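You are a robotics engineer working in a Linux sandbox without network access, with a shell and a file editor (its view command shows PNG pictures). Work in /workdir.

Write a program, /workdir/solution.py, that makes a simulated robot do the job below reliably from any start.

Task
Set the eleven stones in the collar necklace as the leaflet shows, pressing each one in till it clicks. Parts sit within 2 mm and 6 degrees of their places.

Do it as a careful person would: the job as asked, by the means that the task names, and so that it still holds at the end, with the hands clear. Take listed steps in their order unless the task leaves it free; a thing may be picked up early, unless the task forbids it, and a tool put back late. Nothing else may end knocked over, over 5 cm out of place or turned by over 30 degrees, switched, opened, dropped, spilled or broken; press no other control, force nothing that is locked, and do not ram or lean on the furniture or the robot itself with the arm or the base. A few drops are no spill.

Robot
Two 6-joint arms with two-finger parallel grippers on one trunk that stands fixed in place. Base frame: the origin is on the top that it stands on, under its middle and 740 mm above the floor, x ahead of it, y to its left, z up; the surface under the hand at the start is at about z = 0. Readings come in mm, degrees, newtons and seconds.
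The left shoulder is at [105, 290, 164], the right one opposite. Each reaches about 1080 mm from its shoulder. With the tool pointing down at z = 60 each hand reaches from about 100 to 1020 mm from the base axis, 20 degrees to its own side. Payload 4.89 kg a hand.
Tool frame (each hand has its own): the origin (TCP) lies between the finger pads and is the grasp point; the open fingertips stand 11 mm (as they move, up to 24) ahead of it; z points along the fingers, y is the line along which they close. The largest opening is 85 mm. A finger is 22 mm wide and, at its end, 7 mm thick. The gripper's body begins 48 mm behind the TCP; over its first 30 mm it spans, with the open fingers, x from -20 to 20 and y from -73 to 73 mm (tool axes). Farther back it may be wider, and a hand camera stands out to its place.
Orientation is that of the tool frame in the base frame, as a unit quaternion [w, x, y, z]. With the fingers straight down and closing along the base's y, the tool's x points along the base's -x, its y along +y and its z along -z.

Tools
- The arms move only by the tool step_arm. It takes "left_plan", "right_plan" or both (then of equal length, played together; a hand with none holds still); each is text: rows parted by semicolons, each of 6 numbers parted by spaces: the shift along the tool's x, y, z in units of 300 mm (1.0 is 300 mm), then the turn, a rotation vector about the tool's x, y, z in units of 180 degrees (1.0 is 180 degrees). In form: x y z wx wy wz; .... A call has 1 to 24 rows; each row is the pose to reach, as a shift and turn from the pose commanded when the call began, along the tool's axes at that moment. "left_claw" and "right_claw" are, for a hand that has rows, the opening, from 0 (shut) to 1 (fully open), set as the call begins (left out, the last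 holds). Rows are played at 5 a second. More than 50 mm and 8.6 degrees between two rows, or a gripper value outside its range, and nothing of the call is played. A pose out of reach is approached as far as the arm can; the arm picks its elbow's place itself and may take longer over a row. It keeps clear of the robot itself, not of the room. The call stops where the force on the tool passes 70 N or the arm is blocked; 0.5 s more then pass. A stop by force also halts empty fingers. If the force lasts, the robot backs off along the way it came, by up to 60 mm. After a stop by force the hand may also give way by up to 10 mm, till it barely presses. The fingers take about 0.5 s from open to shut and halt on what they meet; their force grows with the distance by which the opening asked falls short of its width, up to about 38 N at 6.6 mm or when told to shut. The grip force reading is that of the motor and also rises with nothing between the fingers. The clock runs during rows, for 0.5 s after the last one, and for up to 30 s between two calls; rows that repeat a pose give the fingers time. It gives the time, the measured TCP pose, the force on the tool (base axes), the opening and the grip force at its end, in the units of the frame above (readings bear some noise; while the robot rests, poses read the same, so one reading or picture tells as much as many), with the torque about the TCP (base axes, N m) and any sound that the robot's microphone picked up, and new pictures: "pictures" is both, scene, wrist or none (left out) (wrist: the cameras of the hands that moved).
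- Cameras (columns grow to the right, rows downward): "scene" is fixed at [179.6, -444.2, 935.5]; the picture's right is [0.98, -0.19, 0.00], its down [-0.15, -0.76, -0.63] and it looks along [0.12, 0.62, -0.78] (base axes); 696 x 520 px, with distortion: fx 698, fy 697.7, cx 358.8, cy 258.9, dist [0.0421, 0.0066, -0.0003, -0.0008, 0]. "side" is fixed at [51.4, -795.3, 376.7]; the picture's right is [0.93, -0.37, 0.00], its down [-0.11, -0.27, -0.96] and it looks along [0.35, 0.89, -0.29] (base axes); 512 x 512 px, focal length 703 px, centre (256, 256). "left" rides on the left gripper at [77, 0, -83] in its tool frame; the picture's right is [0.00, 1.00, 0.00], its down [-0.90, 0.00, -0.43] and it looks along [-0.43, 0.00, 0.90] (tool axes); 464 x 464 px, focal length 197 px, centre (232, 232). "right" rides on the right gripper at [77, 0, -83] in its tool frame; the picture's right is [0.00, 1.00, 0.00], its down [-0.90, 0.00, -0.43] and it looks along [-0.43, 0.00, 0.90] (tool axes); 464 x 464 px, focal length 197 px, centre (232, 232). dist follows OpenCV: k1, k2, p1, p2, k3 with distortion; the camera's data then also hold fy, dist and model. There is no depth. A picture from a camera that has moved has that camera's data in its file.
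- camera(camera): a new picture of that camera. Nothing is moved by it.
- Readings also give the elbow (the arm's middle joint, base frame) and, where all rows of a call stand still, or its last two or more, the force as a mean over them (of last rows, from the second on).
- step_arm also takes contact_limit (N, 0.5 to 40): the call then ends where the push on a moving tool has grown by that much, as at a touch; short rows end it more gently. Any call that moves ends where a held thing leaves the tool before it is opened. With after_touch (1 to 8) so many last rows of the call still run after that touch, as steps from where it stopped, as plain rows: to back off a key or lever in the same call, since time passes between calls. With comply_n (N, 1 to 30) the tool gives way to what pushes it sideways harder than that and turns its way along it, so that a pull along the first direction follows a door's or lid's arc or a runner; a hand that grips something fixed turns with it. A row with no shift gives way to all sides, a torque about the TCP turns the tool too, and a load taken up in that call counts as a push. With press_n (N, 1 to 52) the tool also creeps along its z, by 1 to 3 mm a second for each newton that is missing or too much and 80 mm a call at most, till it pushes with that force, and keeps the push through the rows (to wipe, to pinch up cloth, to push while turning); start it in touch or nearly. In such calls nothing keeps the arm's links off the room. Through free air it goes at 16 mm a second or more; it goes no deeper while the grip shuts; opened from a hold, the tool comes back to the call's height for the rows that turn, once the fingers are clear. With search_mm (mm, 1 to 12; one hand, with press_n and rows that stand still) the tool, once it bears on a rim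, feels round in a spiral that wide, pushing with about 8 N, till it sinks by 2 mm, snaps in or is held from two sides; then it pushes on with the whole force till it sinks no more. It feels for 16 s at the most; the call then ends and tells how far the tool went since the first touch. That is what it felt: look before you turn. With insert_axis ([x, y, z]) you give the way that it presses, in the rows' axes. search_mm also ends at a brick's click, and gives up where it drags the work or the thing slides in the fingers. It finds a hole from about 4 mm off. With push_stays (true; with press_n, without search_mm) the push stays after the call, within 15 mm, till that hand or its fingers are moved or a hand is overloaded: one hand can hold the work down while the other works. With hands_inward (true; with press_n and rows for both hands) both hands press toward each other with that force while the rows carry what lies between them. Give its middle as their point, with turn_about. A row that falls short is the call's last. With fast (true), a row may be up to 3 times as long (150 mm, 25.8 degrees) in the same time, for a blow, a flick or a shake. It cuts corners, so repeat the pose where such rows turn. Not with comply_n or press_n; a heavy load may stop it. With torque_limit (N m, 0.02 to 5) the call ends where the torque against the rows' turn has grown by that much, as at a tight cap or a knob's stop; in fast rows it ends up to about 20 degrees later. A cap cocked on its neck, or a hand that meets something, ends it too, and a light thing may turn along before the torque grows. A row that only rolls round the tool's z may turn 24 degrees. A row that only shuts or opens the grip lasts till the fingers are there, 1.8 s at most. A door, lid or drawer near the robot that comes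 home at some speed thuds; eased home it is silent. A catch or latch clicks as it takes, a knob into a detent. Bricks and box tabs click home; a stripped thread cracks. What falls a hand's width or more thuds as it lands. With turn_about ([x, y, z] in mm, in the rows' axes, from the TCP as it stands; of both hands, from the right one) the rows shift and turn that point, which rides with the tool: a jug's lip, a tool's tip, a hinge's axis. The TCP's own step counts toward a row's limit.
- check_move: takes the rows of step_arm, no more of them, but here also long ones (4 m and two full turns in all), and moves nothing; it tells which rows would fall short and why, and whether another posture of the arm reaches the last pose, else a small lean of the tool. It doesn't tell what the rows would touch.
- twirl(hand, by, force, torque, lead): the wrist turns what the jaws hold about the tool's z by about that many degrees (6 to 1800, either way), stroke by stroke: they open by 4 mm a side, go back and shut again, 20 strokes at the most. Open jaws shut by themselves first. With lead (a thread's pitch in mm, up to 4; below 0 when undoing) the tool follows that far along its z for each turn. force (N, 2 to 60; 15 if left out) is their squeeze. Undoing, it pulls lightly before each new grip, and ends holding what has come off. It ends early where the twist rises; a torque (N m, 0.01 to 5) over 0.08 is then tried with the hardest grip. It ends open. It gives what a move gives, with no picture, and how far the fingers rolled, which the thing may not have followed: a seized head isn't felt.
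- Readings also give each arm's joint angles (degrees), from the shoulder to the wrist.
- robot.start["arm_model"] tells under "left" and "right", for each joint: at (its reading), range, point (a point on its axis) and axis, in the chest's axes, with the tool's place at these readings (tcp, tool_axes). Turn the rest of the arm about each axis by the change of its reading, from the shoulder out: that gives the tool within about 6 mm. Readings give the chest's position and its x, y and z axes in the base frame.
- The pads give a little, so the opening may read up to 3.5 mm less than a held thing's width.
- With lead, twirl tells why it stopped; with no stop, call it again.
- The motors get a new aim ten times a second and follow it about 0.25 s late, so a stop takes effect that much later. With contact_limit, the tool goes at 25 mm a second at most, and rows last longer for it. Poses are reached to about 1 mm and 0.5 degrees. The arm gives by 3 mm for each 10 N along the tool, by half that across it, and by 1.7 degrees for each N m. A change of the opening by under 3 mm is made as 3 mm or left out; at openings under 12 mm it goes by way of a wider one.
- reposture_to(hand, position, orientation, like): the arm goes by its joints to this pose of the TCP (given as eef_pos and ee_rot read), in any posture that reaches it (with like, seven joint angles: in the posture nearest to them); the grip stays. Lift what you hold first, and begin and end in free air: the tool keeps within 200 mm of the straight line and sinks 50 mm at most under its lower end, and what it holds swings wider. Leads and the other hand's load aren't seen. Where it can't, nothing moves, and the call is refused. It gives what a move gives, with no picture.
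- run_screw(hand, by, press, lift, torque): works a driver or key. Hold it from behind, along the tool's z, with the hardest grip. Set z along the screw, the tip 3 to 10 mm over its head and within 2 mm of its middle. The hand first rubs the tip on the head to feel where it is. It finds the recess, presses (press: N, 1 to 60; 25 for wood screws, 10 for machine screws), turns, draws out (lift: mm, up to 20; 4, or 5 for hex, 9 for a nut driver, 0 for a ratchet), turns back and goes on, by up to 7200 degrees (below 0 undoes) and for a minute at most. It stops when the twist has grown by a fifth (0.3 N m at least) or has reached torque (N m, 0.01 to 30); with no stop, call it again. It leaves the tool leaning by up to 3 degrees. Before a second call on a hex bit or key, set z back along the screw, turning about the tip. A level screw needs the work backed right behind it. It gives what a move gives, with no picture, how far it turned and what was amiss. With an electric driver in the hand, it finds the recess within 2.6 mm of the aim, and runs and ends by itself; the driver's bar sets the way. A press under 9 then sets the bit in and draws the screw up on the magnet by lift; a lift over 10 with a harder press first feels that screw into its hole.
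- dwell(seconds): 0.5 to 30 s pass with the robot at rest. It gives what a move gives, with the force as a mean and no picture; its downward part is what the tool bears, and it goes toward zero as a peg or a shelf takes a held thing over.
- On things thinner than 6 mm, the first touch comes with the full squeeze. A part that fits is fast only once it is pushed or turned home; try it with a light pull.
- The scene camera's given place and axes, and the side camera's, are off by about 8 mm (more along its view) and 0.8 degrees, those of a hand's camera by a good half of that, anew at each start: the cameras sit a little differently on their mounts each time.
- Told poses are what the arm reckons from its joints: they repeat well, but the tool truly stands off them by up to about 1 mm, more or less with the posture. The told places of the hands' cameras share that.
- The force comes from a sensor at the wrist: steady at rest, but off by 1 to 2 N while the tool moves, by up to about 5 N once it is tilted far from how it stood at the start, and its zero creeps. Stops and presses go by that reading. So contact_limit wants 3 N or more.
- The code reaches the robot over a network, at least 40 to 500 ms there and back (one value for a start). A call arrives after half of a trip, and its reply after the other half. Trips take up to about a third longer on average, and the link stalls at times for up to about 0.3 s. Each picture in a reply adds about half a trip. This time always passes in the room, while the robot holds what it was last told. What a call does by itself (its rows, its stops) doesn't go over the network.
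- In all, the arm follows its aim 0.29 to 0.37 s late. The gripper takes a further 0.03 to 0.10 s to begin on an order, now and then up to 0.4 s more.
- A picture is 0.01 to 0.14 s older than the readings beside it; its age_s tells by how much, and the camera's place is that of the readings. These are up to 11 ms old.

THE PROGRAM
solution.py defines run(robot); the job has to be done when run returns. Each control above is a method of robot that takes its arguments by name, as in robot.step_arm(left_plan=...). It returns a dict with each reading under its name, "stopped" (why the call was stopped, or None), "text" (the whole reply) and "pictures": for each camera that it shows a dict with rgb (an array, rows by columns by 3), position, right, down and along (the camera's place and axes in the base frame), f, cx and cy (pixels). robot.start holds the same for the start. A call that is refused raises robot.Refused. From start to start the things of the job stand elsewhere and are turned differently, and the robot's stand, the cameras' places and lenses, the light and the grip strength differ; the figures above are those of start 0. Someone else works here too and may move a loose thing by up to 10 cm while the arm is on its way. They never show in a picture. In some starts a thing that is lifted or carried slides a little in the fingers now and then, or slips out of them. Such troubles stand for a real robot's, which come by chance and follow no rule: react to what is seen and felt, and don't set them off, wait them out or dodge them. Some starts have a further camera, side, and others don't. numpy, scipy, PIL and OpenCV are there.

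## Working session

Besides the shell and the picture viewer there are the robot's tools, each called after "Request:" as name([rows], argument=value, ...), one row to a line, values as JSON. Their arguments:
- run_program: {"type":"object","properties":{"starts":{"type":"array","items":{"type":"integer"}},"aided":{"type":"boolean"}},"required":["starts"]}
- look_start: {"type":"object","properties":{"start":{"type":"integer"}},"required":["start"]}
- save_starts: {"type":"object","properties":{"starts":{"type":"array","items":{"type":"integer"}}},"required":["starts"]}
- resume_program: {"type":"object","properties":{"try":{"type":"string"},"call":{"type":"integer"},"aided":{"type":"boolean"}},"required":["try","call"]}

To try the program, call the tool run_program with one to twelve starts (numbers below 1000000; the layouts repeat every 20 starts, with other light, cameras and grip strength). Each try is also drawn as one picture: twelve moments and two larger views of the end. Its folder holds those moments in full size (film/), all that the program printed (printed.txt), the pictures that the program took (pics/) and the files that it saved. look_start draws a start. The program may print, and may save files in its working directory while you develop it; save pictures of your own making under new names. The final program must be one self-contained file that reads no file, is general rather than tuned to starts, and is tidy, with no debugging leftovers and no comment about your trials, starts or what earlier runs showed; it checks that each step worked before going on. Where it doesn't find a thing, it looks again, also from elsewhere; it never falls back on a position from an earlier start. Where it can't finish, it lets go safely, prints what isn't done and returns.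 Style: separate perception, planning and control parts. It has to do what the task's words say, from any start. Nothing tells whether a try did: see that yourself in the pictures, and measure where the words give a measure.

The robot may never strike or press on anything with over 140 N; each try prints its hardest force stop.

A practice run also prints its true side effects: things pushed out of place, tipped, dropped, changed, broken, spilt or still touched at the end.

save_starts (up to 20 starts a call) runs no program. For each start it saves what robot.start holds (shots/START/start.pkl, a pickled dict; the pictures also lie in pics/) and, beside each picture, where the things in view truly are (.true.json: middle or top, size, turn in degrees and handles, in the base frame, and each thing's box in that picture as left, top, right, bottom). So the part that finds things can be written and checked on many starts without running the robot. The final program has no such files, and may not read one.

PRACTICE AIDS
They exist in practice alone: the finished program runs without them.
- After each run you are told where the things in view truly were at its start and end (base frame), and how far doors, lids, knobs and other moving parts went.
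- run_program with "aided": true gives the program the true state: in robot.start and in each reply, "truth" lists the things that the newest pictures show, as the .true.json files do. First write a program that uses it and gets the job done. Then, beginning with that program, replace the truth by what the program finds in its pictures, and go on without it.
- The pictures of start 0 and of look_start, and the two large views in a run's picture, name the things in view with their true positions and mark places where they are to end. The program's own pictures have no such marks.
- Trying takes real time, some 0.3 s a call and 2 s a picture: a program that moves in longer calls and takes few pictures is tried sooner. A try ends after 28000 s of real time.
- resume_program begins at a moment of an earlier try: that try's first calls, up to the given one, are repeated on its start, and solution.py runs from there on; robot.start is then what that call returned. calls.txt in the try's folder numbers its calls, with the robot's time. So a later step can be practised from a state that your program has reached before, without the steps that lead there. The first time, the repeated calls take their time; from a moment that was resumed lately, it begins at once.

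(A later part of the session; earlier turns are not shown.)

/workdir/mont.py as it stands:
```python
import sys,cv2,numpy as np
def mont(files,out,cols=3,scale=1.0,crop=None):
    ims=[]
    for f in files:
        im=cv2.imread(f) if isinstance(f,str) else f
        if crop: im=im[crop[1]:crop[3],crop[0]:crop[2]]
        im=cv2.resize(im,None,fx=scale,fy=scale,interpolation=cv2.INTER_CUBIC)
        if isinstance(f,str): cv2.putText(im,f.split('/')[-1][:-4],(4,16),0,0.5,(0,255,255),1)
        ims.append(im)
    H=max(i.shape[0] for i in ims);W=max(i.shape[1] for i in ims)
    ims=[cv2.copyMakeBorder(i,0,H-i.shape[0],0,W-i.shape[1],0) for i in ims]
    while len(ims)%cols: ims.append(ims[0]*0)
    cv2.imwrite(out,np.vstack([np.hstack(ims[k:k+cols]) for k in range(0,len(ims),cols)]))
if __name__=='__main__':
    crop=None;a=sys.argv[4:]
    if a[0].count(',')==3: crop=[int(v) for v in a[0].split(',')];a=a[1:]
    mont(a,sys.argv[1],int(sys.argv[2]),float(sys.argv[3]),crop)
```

```bash
cd /workdir && cat src/14_collar.py src/20_planning.py
```

```text
# ======================================================================================
# Perception: the collar
# ======================================================================================


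def collar_edges():
    """Points on the edges of the seats, their holes and the plate, with their directions, in the collar's frame."""
    points, directions = [], []
    for kind, bearing in SEATS:
        for radius, count in ((kind.radius + SEAT_BRIM, 28), (HOLE_RADIUS, 14)):
            angles = np.arange(count) * 360 / count
            points.append(on_collar(bearing, SEAT_TOP) + radius * heading(angles))
            directions.append(heading(angles + 90))
    bearings = np.arange(-150, 151, 5.0)
    for side in (-1, 1):
        rim, ahead = (on_collar(b, PLATE_TOP, COLLAR_RADIUS + side * np.interp(np.abs(b), *PLATE_HALF_WIDTHS))
                      for b in (bearings, bearings + 1))
        points.append(rim)
        directions.append(unit(ahead - rim))
    return np.concatenate(points), np.concatenate(directions)


def find_collar(views, scene):
    """The collar's pose near where it last was, with its height as these views reckon it; or None."""
    points, directions = collar_edges()
    last, looks = scene.collar, []
    for view in views:
        seen = view.seen.copy()
        for stone in scene.stones:
            view.paint(seen, stone_hull(stone), 0, 3)
        places = last.to_base(points)
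        pixels = view.project(places)
        shown = sample(cv2.erode(seen, np.ones((7, 7))), pixels) > 0.99
        if shown.sum() > 40:
            along = unit(view.project(last.to_base(points + 0.1 * directions)) - pixels)[shown]
            weight = np.linalg.norm(places[shown] - view.camera.p, axis=1) ** -2.0
            looks.append((view, edge_tensor(view.rgb), points[shown], along, weight))
    if not looks:
        return None

    def score(rows):
        R, total = turn(UP, last.yaw + rows[:, 3]), 0.0
        for view, tensor, local, along, weight in looks:
            places = at_height(last.p, 0.0) + rows[:, None, :3] + local @ transposed(R)
            total += sharpness(tensor, view.project(places), along) @ weight
        return total / sum(look[-1].sum() for look in looks)

    spread = np.array([1.2, 1.2, 0.5, 1.2])
    guesses = np.vstack([np.zeros(4), spread * np.random.default_rng(0).standard_normal((600, 4))])
    row, value = anneal(score, guesses, spread / 2, 10)
    global DBG; DBG=value,np.median(score(guesses)),sum(len(l[2]) for l in looks)
    return Pose.flat(*(last.p[:2] + row[:2]), last.yaw + row[3], row[2])


# ======================================================================================
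# Planning: room to move
# ======================================================================================

WORK_AREA_HALF, WORK_AREA_BACK = 470.0, 345.0  # from the board's middle; beyond may stand anything
ROW_SHIFT, ROW_TURN = 46.0, 8.2


def box_distance(points, low, high):
    q = np.maximum(np.asarray(low) - points, points - np.asarray(high))
    return np.linalg.norm(np.maximum(q, 0), axis=-1) + np.minimum(q.max(axis=-1), 0)


def edge_distance(sideways, lengthways):
    """The distance from a solid, given how far a point is outside two of its bounds."""
    outside = np.hypot(np.maximum(sideways, 0), np.maximum(lengthways, 0))
    return outside + np.minimum(np.maximum(sideways, lengthways), 0)


def stone_distance(points, stone):
    offset = points - stone.centre
    along = offset @ stone.axis
    across = np.sqrt(np.maximum(dot(offset, offset) - along ** 2, 0))
    body = edge_distance(across - stone.kind.radius,
                         np.maximum(along - CUP_HALF - stone.kind.gem_height, -CUP_HALF - along))
    stud = edge_distance(across - STUD_RADIUS, np.abs(along) - CUP_HALF - STUD_LENGTH)
    return np.minimum(body, stud)


def segment_distance(points, a, b):
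    share = np.clip(dot(points - a, b - a) / dot(b - a, b - a), 0, 1)
    return np.linalg.norm(points - a - share[..., None] * (b - a), axis=-1)


def leaflet_distance(scene, points):
    return box_distance(scene.leaflet.to_local(points), (-4, -LEAFLET_HALF - 5, -50),
                        (200, LEAFLET_HALF + 5, LEAFLET_LENGTH + 5))


def board_distance(scene, points):
    """The distance of points from the table and from the board with its rests, pins and collar."""
    local, z = scene.board.to_local(points), points[..., 2]
    sizes = [z, box_distance(local, (-BOARD_HALF[0], -BOARD_HALF[1], -50), (*BOARD_HALF, BOARD_TOP))]
    for middle in REST_MIDDLES:
        sizes.append(box_distance(local, (*np.subtract(middle, REST_HALF), 0), (*np.add(middle, REST_HALF), REST_TOP)))
    distance = np.minimum.reduce(sizes)

    near = (z < 45) & (np.hypot(local[..., 0] - COLLAR_MIDDLE[0], local[..., 1]) < 125)
    local, z, ring = local[near], z[near], scene.collar.to_local(points[near])
    bearing = np.degrees(np.arctan2(np.abs(ring[:, 1]), -ring[:, 0]))
    off_plate = np.abs(np.hypot(ring[:, 0], ring[:, 1]) - COLLAR_RADIUS) - np.interp(bearing, *PLATE_HALF_WIDTHS)
    sizes = [distance[near], edge_distance(off_plate, z - PLATE_TOP)]
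    posts = [(local, pin, PIN_RADIUS, PIN_TOP) for pin in PINS]
    posts += [(ring, on_collar(b, 0), kind.radius + SEAT_BRIM, SEAT_TOP) for kind, b in SEATS]
    posts += [(ring, on_collar(b, 0), 4.0, 20.0) for b in (COLLAR_END, -COLLAR_END)]
    for frame, place, radius, top in posts:
        sizes.append(edge_distance(np.hypot(frame[:, 0] - place[0], frame[:, 1] - place[1]) - radius, z - top))
    distance[near] = np.minimum.reduce(sizes)
    return distance


def scene_distance(scene, points, without=None):
    """The distance of points from all that is known, and from the bounds of the work area."""
    distance = np.minimum(board_distance(scene, points), leaflet_distance(scene, points))
    local = scene.board.to_local(points)
    aside = np.abs(local[..., 1]) - WORK_AREA_HALF
    distance = np.minimum.reduce([distance, edge_distance(-aside, local[..., 2] - 190), 145 - aside,
                                  WORK_AREA_BACK - local[..., 0]])
    low = points[..., 2] < 110
    if low.any():
        nearby = points[low]
        sizes = [stone_distance(nearby, stone) - (0.0 if stone.is_set else 0.7)
                 for stone in scene.stones if stone is not without
                 and box_distance(stone.centre, nearby.min(axis=0), nearby.max(axis=0)) < 70]
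        distance[low] = np.minimum.reduce([distance[low]] + sizes)
    return distance


def hand_spheres(opening):
    """Rows of x, y, z and radius that cover the hand, in the tool's frame."""
    tip, inner = fingertip(opening), opening / 2
    finger = [(x, inner + y, tip - z, 0) for x in np.linspace(-PAD_HALF, PAD_HALF, 7)
              for y in (0, PAD_THICKNESS) for z in (0, 5, 11)]
    finger += [(x, inner + 13, tip - z, 0) for x in (-8, 0, 8) for z in (6.5, 14)]
    finger += [(x, inner + 8, tip - 26, 9) for x in (-5, 5)]
    finger += [(x, inner + y, tip - 50, 15) for x in (-7, 7) for y in (0, 18)]
    finger += [(0, 52, -65, 25), (0, 20, -70, 28)]
    finger = np.array(finger, float)
    body = [(0, 0, z, 46) for z in (-110, -145, -180)] + [(86, 0, -99, 27), (58, 0, -112, 24)]
    body += [(-42, y, z, 20) for y in (-12, 12) for z in (-92, -112)]
    return np.vstack([finger, finger * (1, -1, 1, 1), body])


@dataclass
class Posture:
    """Where an arm's joints lie, for a tool pose or a batch of them."""
    bend: np.ndarray
    roll: np.ndarray
    base: np.ndarray
    shoulder: np.ndarray
    elbow: np.ndarray
    forearm_start: np.ndarray
    forearm_end: np.ndarray
    wrist_bend: np.ndarray
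    wrist: np.ndarray


def posture(hand, pose):
    """Inverse kinematics of the arm with its elbow up."""
    mirror = np.array([1.0, -SIDE[hand], 1.0])
    axes = mirror[:, None] * pose.R * mirror
    base = np.array([60.0, -420.0, 164.0])
    wrist = pose.p * mirror - 242.0 * axes[..., 2] - base
    radial = np.sqrt(np.maximum(wrist[..., 0] ** 2 + wrist[..., 1] ** 2 - 133.0 ** 2, 1.0))
    swivel = np.degrees(np.arctan2(wrist[..., 1], wrist[..., 0]) - np.arctan2(133.0, radial))
    out, across = heading(swivel), heading(swivel + 90)
    link = unit(np.cross(axes[..., 2], across))
    wrist_bend = wrist - 100.0 * link
    r, h = dot(wrist_bend, out), wrist_bend[..., 2]
    bend = np.arccos(np.clip((r * r + h * h - 425.0 ** 2 - 392.0 ** 2) / (2 * 425.0 * 392.0), -1, 1))
    lean = np.arctan2(r, h) - np.arctan2(392.0 * np.sin(bend), 425.0 + 392.0 * np.cos(bend))
    elbow = 425.0 * (np.sin(lean)[..., None] * out + np.cos(lean)[..., None] * UP)
    roll = np.degrees(np.arctan2(dot(link, axes[..., 1]), -dot(link, axes[..., 0])))
    joints = (0 * out, 138.0 * across, elbow + 70.0 * across, elbow + 7.0 * across,
              wrist_bend - 126.0 * across, wrist_bend, wrist)
    return Posture(np.degrees(bend), roll, *((joint + base) * mirror for joint in joints))


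class Space:
    """Tells which poses one arm can take, with the other arm standing as it does."""

    def __init__(self, scene, hand, other_pose):
        self.scene, self.hand = scene, hand
        other = posture("left" if hand == "right" else "right", other_pose)
        self.other_links = ((other.base, other.shoulder), (other.shoulder, other.elbow),
                            (other.forearm_start, other.forearm_end), (other.wrist_bend, other.wrist),
                            (other.wrist, other_pose.p))

    def reach(self, poses):
        """The arm's margin to its joints' limits, to the robot itself and to the room; below 0 is out."""
        arm = posture(self.hand, poses)
        shaft = np.stack([poses.to_base((0, 0, z)) for z in (-60, -150, -242)])
        camera = poses.to_base((86, 0, -99))
        joints = np.stack([arm.wrist, arm.wrist_bend, arm.forearm_end, arm.forearm_start,
                           (arm.forearm_end + arm.forearm_start) / 2])
        margins = [4 * (156 - arm.bend), 4 * (arm.bend - 20), 4 * (168 - np.abs(arm.roll)),
                   segment_distance(arm.wrist_bend, arm.base, arm.shoulder) - 160,
                   segment_distance(shaft, arm.base, arm.shoulder).min(axis=0) - 168,
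                   segment_distance(shaft, arm.shoulder, arm.elbow).min(axis=0) - 168,
                   segment_distance(camera, arm.base, arm.shoulder) - 115,
                   np.hypot(shaft[..., 0], shaft[..., 1]).min(axis=0) - 115,
                   np.hypot(joints[..., 0], joints[..., 1]).min(axis=0) - 110,
                   np.hypot(camera[..., 0], camera[..., 1]) - 100,
                   scene_distance(self.scene, joints).min(axis=0) - 75]
        for a, b in self.other_links:
            margins.append(segment_distance(np.concatenate([shaft, joints]), a, b).min(axis=0) - 165)
            margins.append(segment_distance(camera, a, b) - 120)
        return np.minimum.reduce(margins)

    def clearance(self, poses, opening, without=None):
        """The hand's least distance from the scene, for a batch of poses."""
        spheres = hand_spheres(opening)
        points = poses.p[:, None] + spheres[:, :3] @ transposed(poses.R)
        return (scene_distance(self.scene, points, without) - spheres[:, 3]).min(axis=1)

    def travel_time(self, start, goals):
        roll = np.abs(posture(self.hand, goals).roll - posture(self.hand, start).roll)
        turning = np.hypot(roll, angle_between(goals.R[..., 2], start.R[..., 2]))
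        return np.maximum(np.linalg.norm(goals.p - start.p, axis=-1) / ROW_SHIFT, turning / ROW_TURN) / 5

    def glide(self, start, goal):
        """Rows along a straight line, rolling the way that the last joint's range allows."""
        share = np.linspace(0, 1, 121)
        axis = unit(start.R[:, 2] + share[:, None] * (goal.R[:, 2] - start.R[:, 2]))
        path = Pose(start.p + share[:, None] * (goal.p - start.p), swing(start.R[:, 2], axis) @ start.R)
        roll = np.unwrap(posture(self.hand, path).roll, period=360)
        missing = SIDE[self.hand] * (roll[-1] - posture(self.hand, goal).roll)
        path.R = path.R @ turn(UP, missing * share)
        steps = np.maximum(np.linalg.norm(np.diff(path.p, axis=0), axis=1) / ROW_SHIFT,
                           rotation_size(transposed(path.R[:-1]) @ path.R[1:]) / ROW_TURN)
        count = int(np.ceil(120 / max(np.floor(1 / max(steps.max(), 1 / 120)), 1)))
        return [path[int(round(120 * i / count))] for i in range(1, count)] + [goal]

    def route(self, start, goal, opening, without=None, margin=14.0):
        """Rows from one free pose to another, or None."""
        ends = Pose.batch([start, goal])
        margin = min(margin, self.clearance(ends, opening, without).min() - 1.0)
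        least_reach = min(0.0, self.reach(ends).min()) - 2.0
        middle = self.scene.board.to_base((0, 0, 0))
        ways = [[]]
        for height, pull in product((110, 160, 230), (0.0, 0.35, 0.7)):
            over = [at_height(q.p + pull * (middle - q.p), max(q.p[2], height)) for q in (start, goal)]
            ways.append([Pose(over[0], start.R), Pose(over[1], goal.R)])
            ways.append([Pose(p, swing(q.R[:, 2], -UP) @ q.R) for p, q in zip(over, (start, goal))])
        for way in ways:
            stops = [start] + way + [goal]
            rows = [row for a, b in zip(stops, stops[1:]) if b is goal or not np.allclose((a.p, *a.R), (b.p, *b.R))
                    for row in self.glide(a, b)]
            path = Pose.batch([start] + rows)
            between = [Pose(path.p[:-1] + s * np.diff(path.p, axis=0), path.R[1:]) for s in (0.33, 0.67, 1.0)]
            if self.reach(path).min() >= least_reach and all(
                    self.clearance(poses, opening, without).min() >= margin for poses in between):
                return rows
        return None


# ======================================================================================
# Planning: where to look from
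# ======================================================================================


def view_poses(target, yaws, pitches, distances, spots):
    """Tool poses that show the target at given spots of the picture, with their distances."""
    table = np.array([(*rest, *spot) for *rest, spot in product(yaws, pitches, distances, spots)], float)
    R = tool_turned(table[:, 0], table[:, 1])
    sight = unit(np.column_stack([table[:, 3:], np.ones(len(table))])) @ CAMERA_AXES.T
    return Pose(target - apply(R, CAMERA_PLACE + table[:, 2:3] * sight), R), table[:, 2]


def best_view(space, start, poses, cost, target):
    """The rows to the cheapest of these poses that is free and has the target in sight, or None."""
    cameras = poses.to_base(CAMERA_PLACE)
    sight = cameras + np.linspace(0, 0.9, 8)[:, None, None] * (target - cameras)
    usable = (space.reach(poses) > 0) & (leaflet_distance(space.scene, sight).min(axis=0) > 2)
    order = [i for i in np.argsort(cost) if usable[i]]
    for first in range(0, len(order), 40):
        some = np.array(order[first:first + 40])
        for i in some[space.clearance(poses[some], FULL_OPENING) > 16][:4]:
            rows = space.route(start, poses[i], FULL_OPENING)
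            if rows:
                return rows
    return None


def plan_survey_view(space, start, target, yaw, pitch, distance):
    """Rows to a view as near as may be to the one asked for."""
    poses, distances = view_poses(target, yaw + np.arange(-60, 61, 20), pitch + np.arange(-20, 31, 10),
                                  distance + np.array([0, 35, 70]), [(0, -0.2)])
    cost = rotation_size(transposed(tool_turned(yaw, pitch)) @ poses.R) / 20 + distances / 40
    return best_view(space, start, poses, cost, target)


def plan_close_view(space, start, target, earlier):
    """Rows to a close view of a stone, from another side than the earlier camera places."""
    poses, distances = view_poses(target, np.arange(-180, 180, 20), (-25, -12, 0, 15, 30), (105, 125, 150, 190),
                                  [(-0.6, -0.3), (0.6, -0.3), (0, -0.1), (0, -0.6)])
    sides = poses.to_base(CAMERA_PLACE) - target
    cost = distances / 25 + space.travel_time(start, poses) + np.abs(angle_between(sides, UP) - 42) / 15
    for place in earlier:
        cost += np.maximum(60 - angle_between(sides, place - target), 0) / 8
    return best_view(space, start, poses, cost, target)
```

```bash
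cd /workdir && cat src/22_grasps.py src/30_arm.py d1.py build.py ds.py
```

```text
# ======================================================================================
# Planning: taking a stone and putting it somewhere
# ======================================================================================

BACK_OFF, HOVER = 32.0, 30.0
RELEASE_GAP = 6.0
MOST_TOOL_TILT = 56.0
# Tilts at which a stone may be let go, with the cost of the work that is left after that.
RELEASES = ((0, 0.0), (12, 0.6), (24, 0.8), (36, 1.6), (90, 8.0), (82, 8.5), (98, 9.0))
# Places on the felt and the table, from the board's middle, where a stone may wait.
WAITING_PLACES = [(x, y) for x, ys in ((14, (0,)), (-88, (-100, 100)), (-165, np.arange(-150, 151, 50)),
                                       (-12, (-187, 187)), (-100, (-300, 300)), (0, (-300, 300))) for y in ys]


@dataclass
class Transfer:
    """One pick and place; the stone goes into a seat if it names one."""
    hold: Hold
    opening: float
    pick: Pose
    place: Pose = None
    seat: float = None
    cost: float = 0.0


def backed_off(poses, distance=BACK_OFF):
    return poses.shifted(-distance * poses.R[..., 2])


def tool_tilt(poses):
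    return angle_between(poses.R[..., 2], -UP)


def stop_cost(space, poses, hold, opening, stone):
    """The cost of going to each pose, closing or opening there and leaving again; infinite where that can't be."""
    cost = np.full(len(poses.p), np.inf)
    tests = ((lambda q: MOST_TOOL_TILT - tool_tilt(q), 0.0, 0.0),
             (lambda q: space.clearance(q, hold.width, stone), 0.9, 2.0),
             (lambda q: space.clearance(q, opening, stone), 0.9, 2.0),
             (lambda q: space.clearance(backed_off(q, 10), opening, stone), 0.9, 0.0),
             (lambda q: space.clearance(q.shifted(10 * UP), hold.width, stone), 0.9, 0.0),
             (lambda q: np.minimum.reduce([space.reach(r) for r in (q, backed_off(q), q.shifted(HOVER * UP))]), 0.0, 0.0))
    left, tight = np.arange(len(cost)), np.zeros(len(cost))
    for test, least, ample in tests:
        margin = test(poses[left])
        tight[left] = np.maximum(tight[left], ample - margin)
        left = left[margin > least]
        if not len(left):
            return cost
    cost[left] = 1.5 * tight[left] + (tool_tilt(poses[left]) / 35) ** 2
    return cost


def best_pick(space, start, stone, hold):
    """The cheapest way to take the stone in this hold, or None."""
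    level = unit(np.cross(UP, stone.axis)) if stone.tilt > 0.5 else np.array([0.0, 1.0, 0.0])
    poses = hold.tool_poses(stone.centre, stone.axis, apply(turn(stone.axis, np.arange(0.0, 360, 10)), level))
    for gap, penalty in ((10.0, 0.0), (5.0, 1.0)):
        cost = stop_cost(space, poses, hold, hold.width + gap, stone) + penalty
        if np.isfinite(cost).any():
            cost += space.travel_time(start, poses) / 6 + np.abs(poses.R[:, 2, 1]) * 2
            return Transfer(hold, hold.width + gap, poses[np.argmin(cost)], cost=cost.min())
    return None


def has_room(scene, stone, centre, gap):
    """Whether the stone could come down on a place without touching another."""
    rim = centre + (stone.kind.radius + gap) * ROUND
    points = np.concatenate([at_height(np.vstack([rim, centre]), centre[2] + z) for z in (-4, 0, 4, 10)])
    return all(stone_distance(points, other).min() > 0 for other in scene.others(stone))


def best_seat(space, start, stone, hold):
    """The cheapest way to bring a held stone into a free seat of its kind: cost, pose and seat; or None."""
    options = []
    for bearing in space.scene.free_seats(stone.kind):
        centre = space.scene.seated(bearing)
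        if has_room(space.scene, stone, centre, 2.5):
            poses = hold.tool_poses(centre, UP, heading(np.arange(0.0, 360, 10)))
            cost = stop_cost(space, poses, hold, hold.width + RELEASE_GAP, stone) + space.travel_time(start, poses) / 6
            radial = unit(at_height(centre - space.scene.collar.p, 0.0))
            cost += 2 * (1 - np.abs(poses.R[..., 1] @ radial))
            options.append((cost.min(), poses[np.argmin(cost)], bearing))
    best = min(options, key=lambda option: option[0], default=None)
    return best if best and np.isfinite(best[0]) else None


def plan_setting(space, start, stone):
    """The cheapest transfer of a stone straight into its seat, or None."""
    def awkwardness(hold):
        return abs(hold.angle) / 6 + abs(hold.aside) / 3 + abs(hold.depth - 1.6) * 1.5

    holds = [Hold(stone.kind, *row) for row in product((0, 5, -5, 10, -10, 15, -15), (0, 2.5, -2.5), (1.6, 1.0))]
    best = None
    for hold in sorted(holds, key=awkwardness):
        if best and best.cost < awkwardness(hold) + 1.0:
            break
        pick = best_pick(space, start, stone, hold)
        seat = pick and best_seat(space, pick.pick, stone, hold)
        if seat and (not best or pick.cost + seat[0] + awkwardness(hold) < best.cost):
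            best = replace(pick, place=seat[1], seat=seat[2], cost=pick.cost + seat[0] + awkwardness(hold))
    return best


def release_options(hold):
    """Ways to let go of a held stone on level ground, cheapest first: cost, signed tilt and height of its middle."""
    spheres, options = hand_spheres(hold.width), []
    for (tilt, work_left), sign in product(RELEASES, (1, -1)):
        pose = hold.tool_poses(np.zeros(3), turn([0, 1, 0], sign * tilt)[:, 2], np.array([0.0, 1.0, 0.0]))
        hand_below = -(pose.to_base(spheres[:, :3])[:, 2] - spheres[:, 3]).min()
        fall = max(hand_below + 1.1 - hold.kind.height(tilt), 0.0)
        if tool_tilt(pose) < MOST_TOOL_TILT and fall < 3.0 and (tilt or sign > 0):
            options.append((work_left + fall + (tool_tilt(pose) / 35) ** 2, sign * tilt, hold.kind.height(tilt) + fall))
    return sorted(options)


def best_waiting_place(space, start, stone, hold, tilt, height):
    """The cheapest pose in which to let go of a held stone on a free place, or None."""
    scene, options = space.scene, []
    closings = heading(np.arange(0.0, 360, 20))
    axes = apply(turn(closings, np.full(len(closings), float(tilt))), UP)
    for place in WAITING_PLACES:
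        centre = scene.board.to_base((*place, 0))
        centre = at_height(centre, ground_height(scene, centre) + height)
        if has_room(scene, stone, centre, 12) and has_room(scene, stone, centre, 26):
            poses = hold.tool_poses(centre, axes, closings)
            cost = stop_cost(space, poses, hold, hold.width + RELEASE_GAP, stone) + space.travel_time(start, poses) / 6
            cost += np.hypot(centre[0] - 350, centre[1]) / 100 + (centre[2] - height > BOARD_TOP + 1)
            options.append((cost.min(), poses[np.argmin(cost)]))
    best = min(options, key=lambda option: option[0], default=None)
    return best[1] if best and np.isfinite(best[0]) else None


def plan_turning(space, start, stone):
    """The cheapest transfer of a stone to a waiting place, as much nearer upright as one grasp allows; or None."""
    options = []
    for row in product(np.arange(-180, 180, 6.0), (0, 2.5, -2.5, 4.5, -4.5, 6, -6), (1.2, 2.0, 3.0, 4.5)):
        hold = Hold(stone.kind, *row)
        if abs(abs(hold.angle) - stone.tilt) < MOST_TOOL_TILT and hold.purchase >= 4.6:
            shaky = max(7 - hold.purchase, 0) / 2 + abs(hold.aside) / 8 + max(2.5 - hold.depth, 0) / 2
            options += [(cost + shaky, hold, tilt, height) for cost, tilt, height in release_options(hold)[:2]]
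    best, picks = None, {}
    for cost, hold, tilt, height in sorted(options, key=lambda option: option[0]):
        if best and best.cost < cost + (max(abs(stone.tilt - abs(hold.angle)), 0) / 35) ** 2:
            continue
        if hold not in picks:
            picks[hold] = best_pick(space, start, stone, hold)
        pick = picks[hold]
        if pick and (not best or cost + pick.cost < best.cost):
            place = best_waiting_place(space, pick.pick, stone, hold, tilt, height)
            best = replace(pick, place=place, cost=cost + pick.cost) if place else best
    return best


# ======================================================================================
# Control: one arm
# ======================================================================================


class Setback(Exception):
    """A step didn't work out; the job goes on from a fresh look."""


class Arm:
    """Moves one arm, always reckoning from the pose that it last read."""

    def __init__(self, robot, hand):
        self.robot, self.hand, self.reply = robot, hand, robot.start

    def reading(self, name):
        return self.reply[f"{self.hand}_{name}"]

    @property
    def pose(self):
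        w, x, y, z = self.reading("ee_rot")
        return Pose(np.array(self.reading("eef_pos"), float), Rotation.from_quat([x, y, z, w]).as_matrix())

    def play(self, rows, opening=None, **options):
        """One call of step_arm; tells why it was stopped, if it was."""
        start, rows = self.pose, Pose.batch(rows)
        turns = Rotation.from_matrix(start.R.T @ rows.R).as_rotvec() / np.pi
        table = np.hstack([start.to_local(rows.p) / 300, turns])
        options[f"{self.hand}_plan"] = ";".join(" ".join(f"{v:.6f}" for v in row) for row in table)
        if opening is not None:
            options[f"{self.hand}_claw"] = opening / FULL_OPENING
        self.reply = self.robot.step_arm(**options)
        return self.reply["stopped"]

    def follow(self, rows, opening=None, picture=False):
        """Goes along rows through free air."""
        rows = rows + rows[-1:] * (2 if picture else 1)
        for first in range(0, len(rows), 18):
            some = rows[first:first + 18]
            wanted = "wrist" if picture and first + 18 >= len(rows) else "none"
            if self.play(some, opening, pictures=wanted):
                raise Setback(f"the {self.hand} arm was stopped: {self.reply['stopped']}")
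            opening = None
        if np.linalg.norm(self.pose.p - rows[-1].p) > 4 or rotation_size(self.pose.R.T @ rows[-1].R) > 3:
            raise Setback(f"the {self.hand} arm fell short")

    def line(self, goal, step=40.0):
        """Rows straight to a pose."""
        start = self.pose
        vector = Rotation.from_matrix(start.R.T @ goal.R).as_rotvec()
        count = int(np.ceil(max(np.linalg.norm(goal.p - start.p) / step, np.degrees(np.linalg.norm(vector)) / 7.5, 1)))
        return [Pose(start.p + share * (goal.p - start.p), start.R @ Rotation.from_rotvec(share * vector).as_matrix())
                for share in np.arange(1, count + 1) / count]

import pickle, json
SURVEY = [((-12,187),0,0,190),((-130,210),0,25,230),((-130,30),40,15,220),((0,40),90,0,200),((60,270),-60,-10,200),((70,110),0,-15,190)]
def run(robot):
    arms={h:Arm(robot,h) for h in SIDE}
    out=[]
    def keep(tag,h,r):
        for n,p in r['pictures'].items():
            out.append(dict(tag=tag,hand=h,cam=n,pic=p,pos=r.get(h+'_eef_pos'),rot=r.get(h+'_ee_rot'),width=r.get(h+'_gripper_width')))
    park={h:Pose(np.array([420.,SIDE[h]*290,400]),TOOL_DOWN) for h in SIDE}
    things={}
    def learn(T):
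        for t in T: things.setdefault((t['name'],tuple(t['centre'][:2]) if 'stone' in t['name'] else 0),t)
    learn(robot.start['truth'])
    for h,a in arms.items():
        a.follow(a.line(Pose(at_height(a.pose.p,400.),a.pose.R)))
        a.follow(a.line(park[h]))
    for h,a in arms.items():
        a.follow([a.pose],picture=True); keep('park',h,a.reply)
    r=robot.camera(camera='scene'); keep('park','right',r)
    T=robot.start['truth']
    b=[t for t in T if 'board' in t['name']][0]['centre']; l=[t for t in T if 'leaflet' in t['name']][0]
    sc=Scene(board=Pose.flat(b[0],b[1],0),collar=Pose.flat(b[0]+12,b[1],0),leaflet=Pose(np.array([l['centre'][0]-96.5,l['centre'][1],0]),turn(UP,l['yaw']+90)@turn([0,1,0],30.)))
    K={k.name:k for k in KINDS}
    ST=[t for t in T if 'stone' in t['name']]
    sc.stones=[Stone(K[t['name'].split()[0]],np.array(t['centre'],float),UP) for t in ST]
    print(len(ST))
    rng=np.random.default_rng(int(l['centre'][1])+1000)
    want=[i for i,t in enumerate(ST) if t['tilt']>3]
    near=[i for i in np.argsort([np.linalg.norm(s.centre-sc.collar.p) for s in sc.stones]) if i not in want][:2]
    rest=[i for i in rng.permutation(len(ST)) if i not in want+near][:2]
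    want+=near+rest
    for h,a in arms.items():
        s=SIDE[h]; sp=Space(sc,h,arms['left' if h=='right' else 'right'].pose)
        for (x,y),yaw,pitch,dist in SURVEY:
            rows=plan_survey_view(sp,a.pose,sc.board.to_base((x,s*y,15)),s*yaw,pitch,dist)
            if rows is None: print('no survey view',h,x,y); continue
            try: a.follow(rows,picture=True); keep('survey',h,a.reply)
            except Setback as e: print(e,rows[-1].p,a.pose.p)
        for i in want:
            st=sc.stones[i]
            if (st.centre[1]>0)!=(s>0): continue
            earlier=[]
            for k in range(3):
                rows=plan_close_view(sp,a.pose,st.centre,earlier)
                if rows is None: print('no close view',h,st.centre); continue
                try: a.follow(rows,picture=True); keep('stone%d'%i,h,a.reply)
                except Setback as e: print(e,rows[-1].p,a.pose.p)
                earlier.append(a.pose.to_base(CAMERA_PLACE))
        a.follow(sp.route(a.pose,park[h],85))
    print('t',a.reply['t'],len(out))
    pickle.dump(dict(views=out,truth=T,last=a.reply.get('truth')),open('data.pkl','wb'))
import sys
def build(parts,out):
    open(out,'w').write(''.join(open(p).read() for p in parts))
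if __name__=='__main__':
    build(sys.argv[2:],sys.argv[1])
import pickle,glob,numpy as np,cv2
from mont import mont
def load():
    D={}
    for f in sorted(glob.glob('/workdir/runs/009_*/data.pkl')+glob.glob('/workdir/runs/010_*/data.pkl')):
        D[int(f.split('start')[1].split('/')[0])]=pickle.load(open(f,'rb'))
    return dict(sorted(D.items()))
def lab(im,t):
    im=np.ascontiguousarray(im); cv2.putText(im,str(t),(3,14),0,0.5,(0,255,255),1); return im
def views(lib,d,cal):
    return [(v,lib.View(v['pic'],v['pos'],v['width'],lib.Pose(*cal['M'][v['hand']]))) for v in d['views'] if v['cam']!='scene']
```

```bash
cd /workdir && cat t3.py t5.py t6.py t8.py; cat e4.py e5.py; cat tmp/fake.py; ls runs tmp
```

```text
import build; build.build(['src/00_head.py','src/10_views.py','src/12_stones.py','src/14_collar.py','src/20_planning.py','src/22_grasps.py'],'lib.py')
import lib; from lib import *
from ds import *
import time,sys
np.set_printoptions(precision=1,suppress=True,linewidth=200)
D=load(); C=pickle.load(open('tmp/cal.pkl','rb')); K={k.name:k for k in KINDS}
def scene(k):
    B=Pose(*C[k]['B']['left']); B.p=at_height((B.p+C[k]['B']['right'][0])/2,0.)
    return Scene(board=B,collar=Pose(B.to_base(COLLAR_MIDDLE),B.R),leaflet=Pose(*C[k]['leaf']))
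def prep(k):
    sc=scene(k); V=views(lib,D[k],C[k])
    G={h:white_balance([w for v,w in V if v['hand']==h and v['tag']=='survey'],sc) for h in SIDE}
    for v,w in V:
        w.gains=G[v['hand']]; w.labels=backdrop(w,sc); w.seen=w.unhidden(2)*(w.labels!=PRINT)
    return sc,V
def tile(w,st,place):
    p=Patch(w,place,[]); im=p.rgb[24:104,24:104,::-1].astype(np.uint8); im=cv2.resize(im,None,fx=1.6,fy=1.6)
    ev=np.stack([(p.evidence[n]*p.seen)[24:104,24:104] for n in(st.kind.name,'gold','gold')],-1); ev=cv2.resize((ev*127+127).astype(np.uint8),None,fx=1.6,fy=1.6)
    for o,c in zip(p.outlines(st.kind,st.centre[None],st.axis[None]),((0,0,255),(0,255,0))):
        for i in(im,ev): cv2.polylines(i,[np.round(((o[0]-24+.5)*1.6-.5)*8).astype(np.int32)],True,c,1,cv2.LINE_AA,3)
    return [im,ev]
if __name__=='__main__':
  res=[]; ims=[]; t0=time.time()
  for k,d in D.items():
    sc,V=prep(k); ST=[t for t in d['truth'] if 'stone' in t['name']]
    stones=[Stone(K[t['name'].split()[0]],np.array(t['centre']),UP) for t in ST]
    for i,t in enumerate(ST):
        W=[w for v,w in V if v['tag']=='stone%d'%i]
        if not W or (k,i) in((1,2),(13,2),(19,5)): continue
        place=np.array(t['centre'])+np.random.default_rng(i).normal(0,1.5,3)
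        st=fit_stone(W,place,KINDS,[s for j,s in enumerate(stones) if j!=i])
        h=stone_hull(st); e=(h.min(0)+h.max(0))/2-t['centre']
        bad=st.kind!=stones[i].kind or abs(st.tilt-t['tilt'])>5 or np.abs(e).max()>1.6 or st.score<0.45
        res.append((*e,st.tilt-t['tilt'],st.score,t['tilt']))
        if bad:
            print(k,i,t['name'][:4],t['tilt'],'->',st.kind.name[:4],round(st.tilt),e,round(st.score,2))
            ims+=[lab(x,'%d.%d'%(k,i)) for w in W for x in tile(w,st,st.centre)]
  res=np.array(res); np.set_printoptions(precision=2); print(len(res),res.mean(0),res.std(0),np.percentile(res[:,4],[0,5,50]),time.time()-t0)
  mont(ims[:120],'tmp/m.png',12,1)
from t3 import *
ims=[]
for k,d in D.items():
    sc,V=prep(k); ST=[t for t in d['truth'] if 'stone' in t['name']]; t0=time.time()
    W=[w for v,w in V if v['tag']=='survey']
    F=find_stones(W,sc,[]); used=set(); s=''; ms=[]
    for i,t in enumerate(ST):
        e=[np.linalg.norm(f.centre-t['centre']) for f in F]; j=int(np.argmin(e)); f=F[j]
        if e[j]>7: s+=' MISS %d %s %s(%d views)'%(i,t['name'][:4],t['centre'],len(views_of(W,np.array(t['centre']),9))); continue
        used.add(j); ms.append((f.score,0))
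        if f.kind.name[:4]!=t['name'][:4] or e[j]>2.5 or abs(f.tilt-t['tilt'])>9: s+=' [%d %s %d: %s %d e%.1f]'%(i,t['name'][:4],t['tilt'],f.kind.name[:4],f.tilt,e[j])
    for j,f in enumerate(F):
        if j not in used:
            s+=' FALSE %s %s t%d %.2f %.2f'%(f.kind.name[:4],f.centre.round(),f.tilt,f.score,0)
            if f.score>.25: ims+=[lab(x,'%d %.2f'%(k,f.score)) for w in views_of(W,f.centre,3) for x in tile(w,f,f.centre)]
    print(k,'%.1fs'%(time.time()-t0),'min %.2f %.2f'%tuple(np.min(ms,0)),s)
if ims: mont(ims[:120],'tmp/m.png',12,1)
from t3 import *
np.set_printoptions(precision=2)
obs=[]; E1=[]
for k,d in D.items():
    sc,V=prep(k); ST=[t for t in d['truth'] if 'stone' in t['name']]
    sc.stones=[Stone(K[t['name'].split()[0]],np.array(t['centre']),UP) for t in ST]
    for h in SIDE:
        B=Pose(*C[k]['B'][h]); W=[w for v,w in V if v['hand']==h and v['tag']!='park']
        c=find_collar(W,sc); E1.append((*(c.p-B.to_base(COLLAR_MIDDLE)),c.yaw-B.yaw,*lib.DBG[:2]))
        for w in W:
            if np.linalg.norm(w.camera.p-sc.collar.p)<230:
                c1=find_collar([w],sc)
                if c1 is None: continue
                seen=w.seen.copy()
                for s in sc.stones: w.paint(seen,stone_hull(s),0,3)
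                obs.append((w,c1,edge_tensor(w.rgb)*cv2.erode(seen,np.ones((7,7)))[...,None],(*(c1.p-c.p),c1.yaw-c.yaw,*lib.DBG)))
E1=np.array(E1); print(E1.mean(0),E1.std(0))
E=np.array([o[3] for o in obs]); print(len(E),E.mean(0),E.std(0),np.abs(E).max(0),E.min(0))
def val(P,Dn): 
    t=0
    for w,c,T,_ in obs:
        px=w.project(c.to_base(P)); t=t+sharpness(T,px,unit(w.project(c.to_base(P+.1*Dn))-px)).mean(-1)
    return t
an=np.arange(0,360,15.)
for kk in KINDS:
  for r0 in(kk.radius+.7,3.6):
    tab=np.array(list(product(np.arange(-.4,.41,.1),np.arange(-.4,.41,.1),np.arange(-.6,.61,.15))))
    v=sum(val(on_collar(s*(kk.bearing+tab[:,0]),SEAT_TOP,COLLAR_RADIUS+tab[:,1])[:,None]+(r0+tab[:,2])[:,None,None]*heading(an),heading(an+90)) for s in(1,-1))
    print(kk.name,r0,tab[v.argmax()],end=' | ')
  print()
for b in range(0,156,12):
    o=[]
    for side in(-1,1):
        hw=np.arange(2,20,.1); bb=np.array([-b-1.,-b,-b+1,b-1,b,b+1])
        v=val(on_collar(bb[None]+0*hw[:,None],PLATE_TOP,COLLAR_RADIUS+side*hw[:,None]+0*bb),heading(-bb+90)); o.append(hw[v.argmax()])
    print(b,np.array(o),np.interp(b,*PLATE_HALF_WIDTHS).round(1),end='; ')
import build; build.build(['src/00_head.py','src/10_views.py','src/12_stones.py','src/14_collar.py','src/20_planning.py','src/22_grasps.py'],'lib.py')
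from lib import *
import pickle,time
S=pickle.load(open('tmp/scenes.pkl','rb'))
for k,sc in S.items():
    for st in sc.stones:
        h='left' if st.centre[1]>0 else 'right'; s=SIDE[h]
        sp=Space(sc,h,Pose(np.array([420.,-s*290,400]),TOOL_DOWN)); start=Pose(st.centre+[0,0,80],TOOL_DOWN)
        t0=time.time(); p=plan_setting(sp,start,st); kind='set'
        if p is None: p=plan_turning(sp,start,st); kind='turn'
        if kind=='set' and p.cost<3: continue
        msg='%d %s %s t%d %s %.1fs '%(k,st.kind.name[:4],st.centre.round().astype(int),st.tilt,kind,time.time()-t0)
        if p: msg+='hold %d %.1f %.1f gap %d picktilt %d placetilt %d end %d cost %.1f'%(p.hold.angle,p.hold.aside,p.hold.depth,p.opening-p.hold.width,tool_tilt(p.pick),tool_tilt(p.place),angle_between(p.place.R@p.hold.axis,UP),p.cost)
        print(msg)
def run(robot):
    d=Dev(robot); h='right'
    d.move('left',[380,400,300],DOWN)
    d.move(h,[400,-96,300],DOWN)
    d.move(h,[350,-200,120],DOWN)
    def chk(p,R,tag):
        p=np.array(p,float); r=robot.check_move(right_plan=d.rows(h,[(p+[0,0,70],R),(p,R)]))
        print(tag,p,{k:v for k,v in r.items() if k not in('text','pictures','truth')})
    for p in ([204,-300,30],[189,-287,30],[195,271,30],[139,-57,30],[411,341,30]):
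        for yaw in (0,90,-100):
            chk(p,Rz(yaw)@DOWN,'yaw%d'%yaw)
    for az in (0,45):
      for t in (15,30,45):
        chk([204,-300,30],Rz(az)@Ry(t)@DOWN,'az%d tilt%d'%(az,t))
        chk([204,-300,30],Rz(az)@Ry(t)@Rz(-180+30)@DOWN,'az%d tilt%d flip'%(az,t))
    d.move(h,[300,0,200],Ry(25)@DOWN,hold=2,pictures='wrist'); d.keep('a')
    d.move(h,[300,-120,200],Ry(35)@DOWN,hold=2,pictures='wrist'); d.keep('b')
    d.move(h,[400,150,300],Rz(60)@Ry(-20)@DOWN,hold=2,pictures='wrist'); d.keep('c')
    d.move('left',[380,400,300],Rz(0)@DOWN,hold=2,pictures='wrist'); d.keep('d')
def run(robot):
    d=Dev(robot); h='right'; rng=np.random.default_rng(0)
    d.move('left',[420,290,400],DOWN)
    d.move(h,[400,-96,300],DOWN)
    d.move(h,[350,-200,120],DOWN); d.show(h)
    out=[]
    for i in range(420):
        if i<260:
            a=np.radians(rng.uniform(10,75)); r=rng.uniform(170,270); p=np.array([60+r*np.cos(a),-420+r*np.sin(a),rng.uniform(20,110)])
        elif i<330: p=np.array([rng.uniform(110,220),rng.uniform(-150,100),rng.uniform(20,110)])
        else: p=np.array([rng.uniform(200,480),rng.uniform(100,330),rng.uniform(20,110)])
        az=rng.uniform(0,360); t=rng.choice([0,rng.uniform(0,55),rng.uniform(0,55)]); yaw=rng.uniform(-120,170)
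        R=Rz(az)@Ry(t)@Rz(-az)@Rz(yaw)@DOWN
        mid=np.array([380,-150,p[2]+20]) 
        r=robot.check_move(right_plan=d.rows(h,[(mid,Rz(yaw)@DOWN),(mid,R),(p,R)]))
        out.append((p,R,r['text']))
    pickle.dump(out,open('chk.pkl','wb'))
import sys,pickle,json,numpy as np,time
sys.path.insert(0,'/workdir')
from scipy.spatial.transform import Rotation as Rot
class Fake:
    def __init__(s,n):
        s.start=pickle.load(open(f'/workdir/shots/{n}/start.pkl','rb'))
        s.start['truth']=json.load(open(f'/workdir/shots/{n}/pics/000_scene.true.json'))['things']
        s.st=dict(s.start); s.st['pictures']={}; s.calls=0; s.pics=0
    def step_arm(s,**k):
        s.st=dict(s.st); s.calls+=1
        for h in('left','right'):
            if h+'_plan' in k:
                rows=np.array([[float(v) for v in r.split()] for r in k[h+'_plan'].split(';')])
                P=np.vstack([np.zeros(6),rows]); Rr=Rot.from_rotvec(P[:,3:]*np.pi)
                assert np.linalg.norm(np.diff(P[:,:3],axis=0),axis=1).max()*300<50 and np.degrees((Rr[:-1].inv()*Rr[1:]).magnitude()).max()<8.6 and len(rows)<=24
                q=s.st[h+'_ee_rot']; R=Rot.from_quat([*q[1:],q[0]])
                s.st[h+'_eef_pos']=list(np.array(s.st[h+'_eef_pos'])+R.apply(rows[-1,:3]*300))
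                q=(R*Rr[-1]).as_quat(); s.st[h+'_ee_rot']=[q[3],*q[:3]]
                s.st['t']+=len(rows)/5+0.5
        s.st['stopped']=None; s.pics+=k.get('pictures')=='wrist'
        return s.st
    def camera(s,**k): return dict(pictures={})
if __name__=='__main__':
    import solution
    for n in sys.argv[1:]:
        t=time.time(); f=Fake(n); solution.run(f); print(n,f.calls,f.pics,time.time()-t)
runs:
002_start1
003_start0
004_start0
005_start0
007_start0
008_start0
009_start1
009_start5
009_start7
009_start9
010_start0
010_start10
010_start12
010_start13
010_start14
010_start15
010_start16
010_start19
010_start2
010_start3
010_start37
010_start8

tmp:
a.png
an.py
b.png
ba10.pkl
ba6.pkl
ba7.pkl
ba9.pkl
cal.pkl
col.pkl
data.pkl
f.pkl
fake.py
kin.py
lib.py
m.png
m0.png
m1.png
m2.png
m3.png
scenes.pkl
w1.png
w2.png
w6.png
```

```bash
cd /workdir && (time python3 t3.py) 2>&1 | tail -20; (time python3 t5.py) 2>&1 | tail -24
```

```text
3 4 moon 0 -> moon 1 [0.2 0.  1.6] 0.64
13 6 lapi 0 -> lapi 3 [ 0.1 -0.1  1.6] 0.78
16 3 moon 0 -> moon 1 [1.1 0.2 1.6] 0.81
102 [ 0.11  0.04  0.54  0.54  0.75 31.08] [ 0.49  0.31  0.57  1.52  0.1  55.74] [0.49 0.56 0.78] 23.65679407119751

real	0m24.555s
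user	0m23.954s
sys	0m0.595s
0 5.2s min 0.34 0.00  [3 moon 0: moon 9 e0.5]
1 4.9s min 0.37 0.00  [9 jade 0: jade 9 e0.9]
2 4.6s min 0.40 0.00  [7 ambe 0: ambe 9 e0.2]
3 7.8s min 0.32 0.00  [3 moon 0: moon 9 e0.9] [6 lapi 0: lapi 9 e1.1] [7 ambe 0: ambe 9 e0.9] [8 ambe 0: ambe 15 e1.3]
5 6.4s min 0.32 0.00 
7 6.4s min 0.38 0.00 
8 6.4s min 0.44 0.00  [9 jade 0: jade 9 e1.5]
9 6.5s min 0.45 0.00  [8 ambe 180: ambe 152 e2.1] [9 jade 154: ambe 155 e2.7]
10 5.4s min 0.46 0.00 
12 6.5s min 0.33 0.00  [8 ambe 0: ambe 9 e1.1]
13 5.8s min 0.45 0.00 
14 4.9s min 0.37 0.00  [4 moon 90: ambe 127 e6.4]
15 3.8s min 0.43 0.00 
16 10.2s min 0.50 0.00 
19 7.1s min 0.52 0.00  [4 moon 0: moon 11 e1.1] [10 jade 180: ambe 106 e0.7]
37 5.8s min 0.30 0.00  [8 ambe 0: ambe 10 e1.0]

real	1m41.691s
user	1m40.517s
sys	0m0.699s
```

View /workdir/start0/pics/000_scene.png

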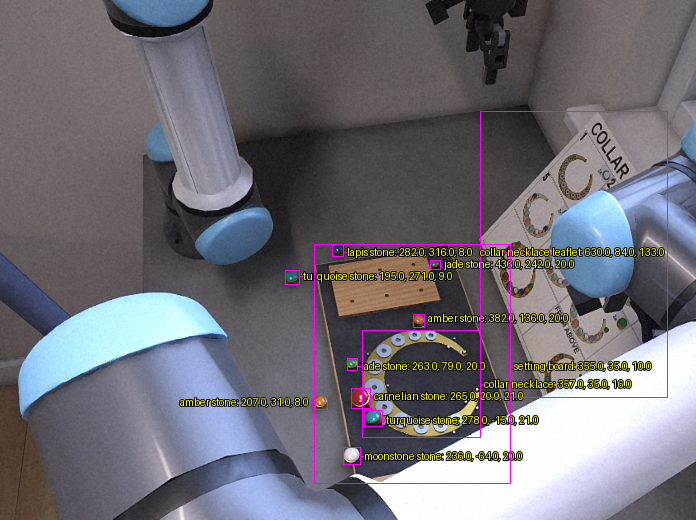

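```bash
cd /workdir && cat e3.py devlib.py mont.py; ls runs/008_start0; cat runs/008_start0/printed.txt | head -60
```

```text
SE=[(-66.05,0),(-58.15,34.2),(-38.7,59.4),(-12.7,74.1),(14.85,78.1),(40.2,73.0)]
def run(robot):
    d=Dev(robot); h='right'; O=np.array([355.3,35.25])
    base=set(robot.start)
    def extra():
        r=d.last; print('     ',{k:v for k,v in r.items() if k not in base and 'joints allow' not in k},[l for l in r['text'].split('\n') if l.split(':')[0] not in r])
    def tr(i):
        r=robot.camera(camera='right'); e=r['truth'][i]; print('   truth',e['centre'],e['tilt'],e['foot_top_z'])
    d.move(h,[400,-96,300],DOWN)
    d.move(h,[380,-330,60],DOWN)
    for w in (85,55,40,25,0):
        d.move(h,[380,-330,40],DOWN,claw=w,hold=3)
        d.move(h,[380,-330,5],DOWN,step=2,contact_limit=3); d.show(h,'touch%d'%w)
        if w==85: extra()
    def pick(x,y,z,D):
        d.move(h,[*d.cmd[h][0][:2],90]); d.move(h,[x,y,90],DOWN,claw=D+12)
        d.move(h,[x,y,z+30.5],DOWN,step=12,hold=2)
        d.move(h,[x,y,z+30.5],DOWN,claw=0,hold=2); d.show(h,'shut')
        d.move(h,[x,y,90],DOWN)
    def above(k,side,off):
        s=O+np.array(SE[k])*[1,side]; yaw=np.degrees(np.arctan2(SE[k][1]*side,SE[k][0]-12))-90*side
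        R=Rz(yaw)@DOWN
        d.move(h,[*(s+off),90],R); d.move(h,[*(s+off),53],R,hold=2); d.show(h,'above')
        return s+off,R
    pick(319,-274,0,22); s,R=above(2,1,[0,0])
    for z in (50,48,47,46,45,44,43,42,41,40,39,38,37,36):
        d.move(h,[*s,z],R,hold=2); d.show(h,'z%d'%z); extra()
        if 'click' in d.last['text']: break
    tr(4)
    d.move(h,[*s,45],R,claw=30,hold=2); d.show(h,'open'); d.move(h,[*s,90],R); tr(4)
    pick(221,-225,0,20); s,R=above(3,-1,[1.5,1.5])
    d.call(h,[d.cmd[h]]*3,press_n=30,search_mm=5); d.show(h,'search'); extra(); tr(5)
    d.move(h,d.cmd[h][0],R,claw=30,hold=2); d.show(h,'open'); d.move(h,[*s,90],R); tr(5)
    pick(207,31,0,18); s,R=above(4,-1,[0,1.0])
    d.move(h,[*s,40],R,step=1,contact_limit=4); d.show(h,'touch'); extra()
    d.call(h,[d.cmd[h]]*10,press_n=30); d.show(h,'press'); extra(); tr(8)
    d.move(h,d.cmd[h][0],R,claw=28,hold=2); d.show(h,'open'); d.move(h,[*s,90],R); tr(8)
    pick(263,79,12,16); s,R=above(5,-1,[-2.5,0])
    d.move(h,[*s,40],R,step=1,contact_limit=4); d.show(h,'touch'); extra()
    d.call(h,[d.cmd[h]]*3,press_n=20,search_mm=4); d.show(h,'search'); extra(); tr(9)
    d.move(h,d.cmd[h][0],R,claw=26,hold=2); d.show(h,'open'); d.move(h,[*s,90],R); tr(9)
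    d.move(h,[400,35,100],Ry(15)@DOWN,claw=85,hold=2,pictures='wrist')
import numpy as np, cv2, json, pickle, time
from scipy.spatial.transform import Rotation as Rot
DOWN=np.array([[-1.,0,0],[0,1,0],[0,0,-1]])
def Rz(a): return Rot.from_euler('z',a,degrees=True).as_matrix()
def Ry(a): return Rot.from_euler('y',a,degrees=True).as_matrix()
def Rx(a): return Rot.from_euler('x',a,degrees=True).as_matrix()
def q2R(q): return Rot.from_quat([q[1],q[2],q[3],q[0]]).as_matrix()
class Dev:
    def __init__(s,robot):
        s.r=robot; s.last=robot.start; s.n=0; s.log=[]
        s.cmd={h:s.pose(h) for h in ('left','right')}
    def pose(s,h): return np.array(s.last[h+'_eef_pos'],float), q2R(s.last[h+'_ee_rot'])
    def rows(s,h,poses):
        p0,R0=s.cmd[h]; out=[]
        for p,R in poses:
            d=R0.T@(p-p0)/300; w=Rot.from_matrix(R0.T@R).as_rotvec()/np.pi
            out.append(' '.join('%.6f'%v for v in (*d,*w)))
        return ';'.join(out)
    def call(s,h,poses,claw=None,**kw):
        a={h+'_plan':s.rows(h,poses)}
        if claw is not None: a[h+'_claw']=float(claw)/85
        s.last=s.r.step_arm(**a,**kw)
        if s.last['stopped'] or 'press_n' in kw or 'comply_n' in kw:
            s.cmd[h]=s.pose(h)
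        else: s.cmd[h]=poses[-1]
        return s.last
    def move(s,h,p,R=None,step=40,astep=8,hold=0,pictures=None,**kw):
        p=np.array(p,float); p0,R0=s.cmd[h]; R=R0 if R is None else R
        w=Rot.from_matrix(R0.T@R).as_rotvec()
        n=max(1,int(np.ceil(max(np.linalg.norm(p-p0)/step,np.degrees(np.linalg.norm(w))/astep))))
        poses=[(p0+(p-p0)*i/n,R0@Rot.from_rotvec(w*i/n).as_matrix()) for i in range(1,n+1)]+[(p,R)]*hold
        while poses:
            k=dict(kw)
            if len(poses)<=24 and pictures: k['pictures']=pictures
            r=s.call(h,poses[:24],**k); poses=poses[24:]
            if r['stopped']: break
        return r
    def show(s,h,tag=''):
        r=s.last; p,R=s.pose(h)
        print(tag,'t',r['t'],'pos',r[h+'_eef_pos'],'err',np.round(p-s.cmd[h][0],2),np.round(np.degrees(Rot.from_matrix(R@s.cmd[h][1].T).as_rotvec()),2),'F',r[h+'_ft_force'],'w',r[h+'_gripper_width'],'g',r[h+'_grasp_force'],'stop',r['stopped'],'J',r[h+'_joint angles'])
    def keep(s,tag):
        pickle.dump(s.last,open(f'k_{tag}.pkl','wb'))
def make(body):
    open('solution.py','w').write(open('devlib.py').read().split('def make(')[0]+body)
import sys,cv2,numpy as np
def mont(files,out,cols=3,scale=1.0,crop=None):
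    ims=[]
    for f in files:
        im=cv2.imread(f) if isinstance(f,str) else f
        if crop: im=im[crop[1]:crop[3],crop[0]:crop[2]]
        im=cv2.resize(im,None,fx=scale,fy=scale,interpolation=cv2.INTER_CUBIC)
        if isinstance(f,str): cv2.putText(im,f.split('/')[-1][:-4],(4,16),0,0.5,(0,255,255),1)
        ims.append(im)
    H=max(i.shape[0] for i in ims);W=max(i.shape[1] for i in ims)
    ims=[cv2.copyMakeBorder(i,0,H-i.shape[0],0,W-i.shape[1],0) for i in ims]
    while len(ims)%cols: ims.append(ims[0]*0)
    cv2.imwrite(out,np.vstack([np.hstack(ims[k:k+cols]) for k in range(0,len(ims),cols)]))
if __name__=='__main__':
    crop=None;a=sys.argv[4:]
    if a[0].count(',')==3: crop=[int(v) for v in a[0].split(',')];a=a[1:]
    mont(a,sys.argv[1],int(sys.argv[2]),float(sys.argv[3]),crop)
calls.txt
chk.pkl
film
film.png
pics
printed.txt
solution.py
 t 6.1 pos [349.3, -199.9, 119.5] err [-0.7  0.1 -0.5] [0.11 0.   0.  ] F [0.5, 0.5, 0.9] w 85.1 g 0.0 stop None J [15.5, -11.9, 0.0, 135.8, 123.9, 89.9, 15.5]
```

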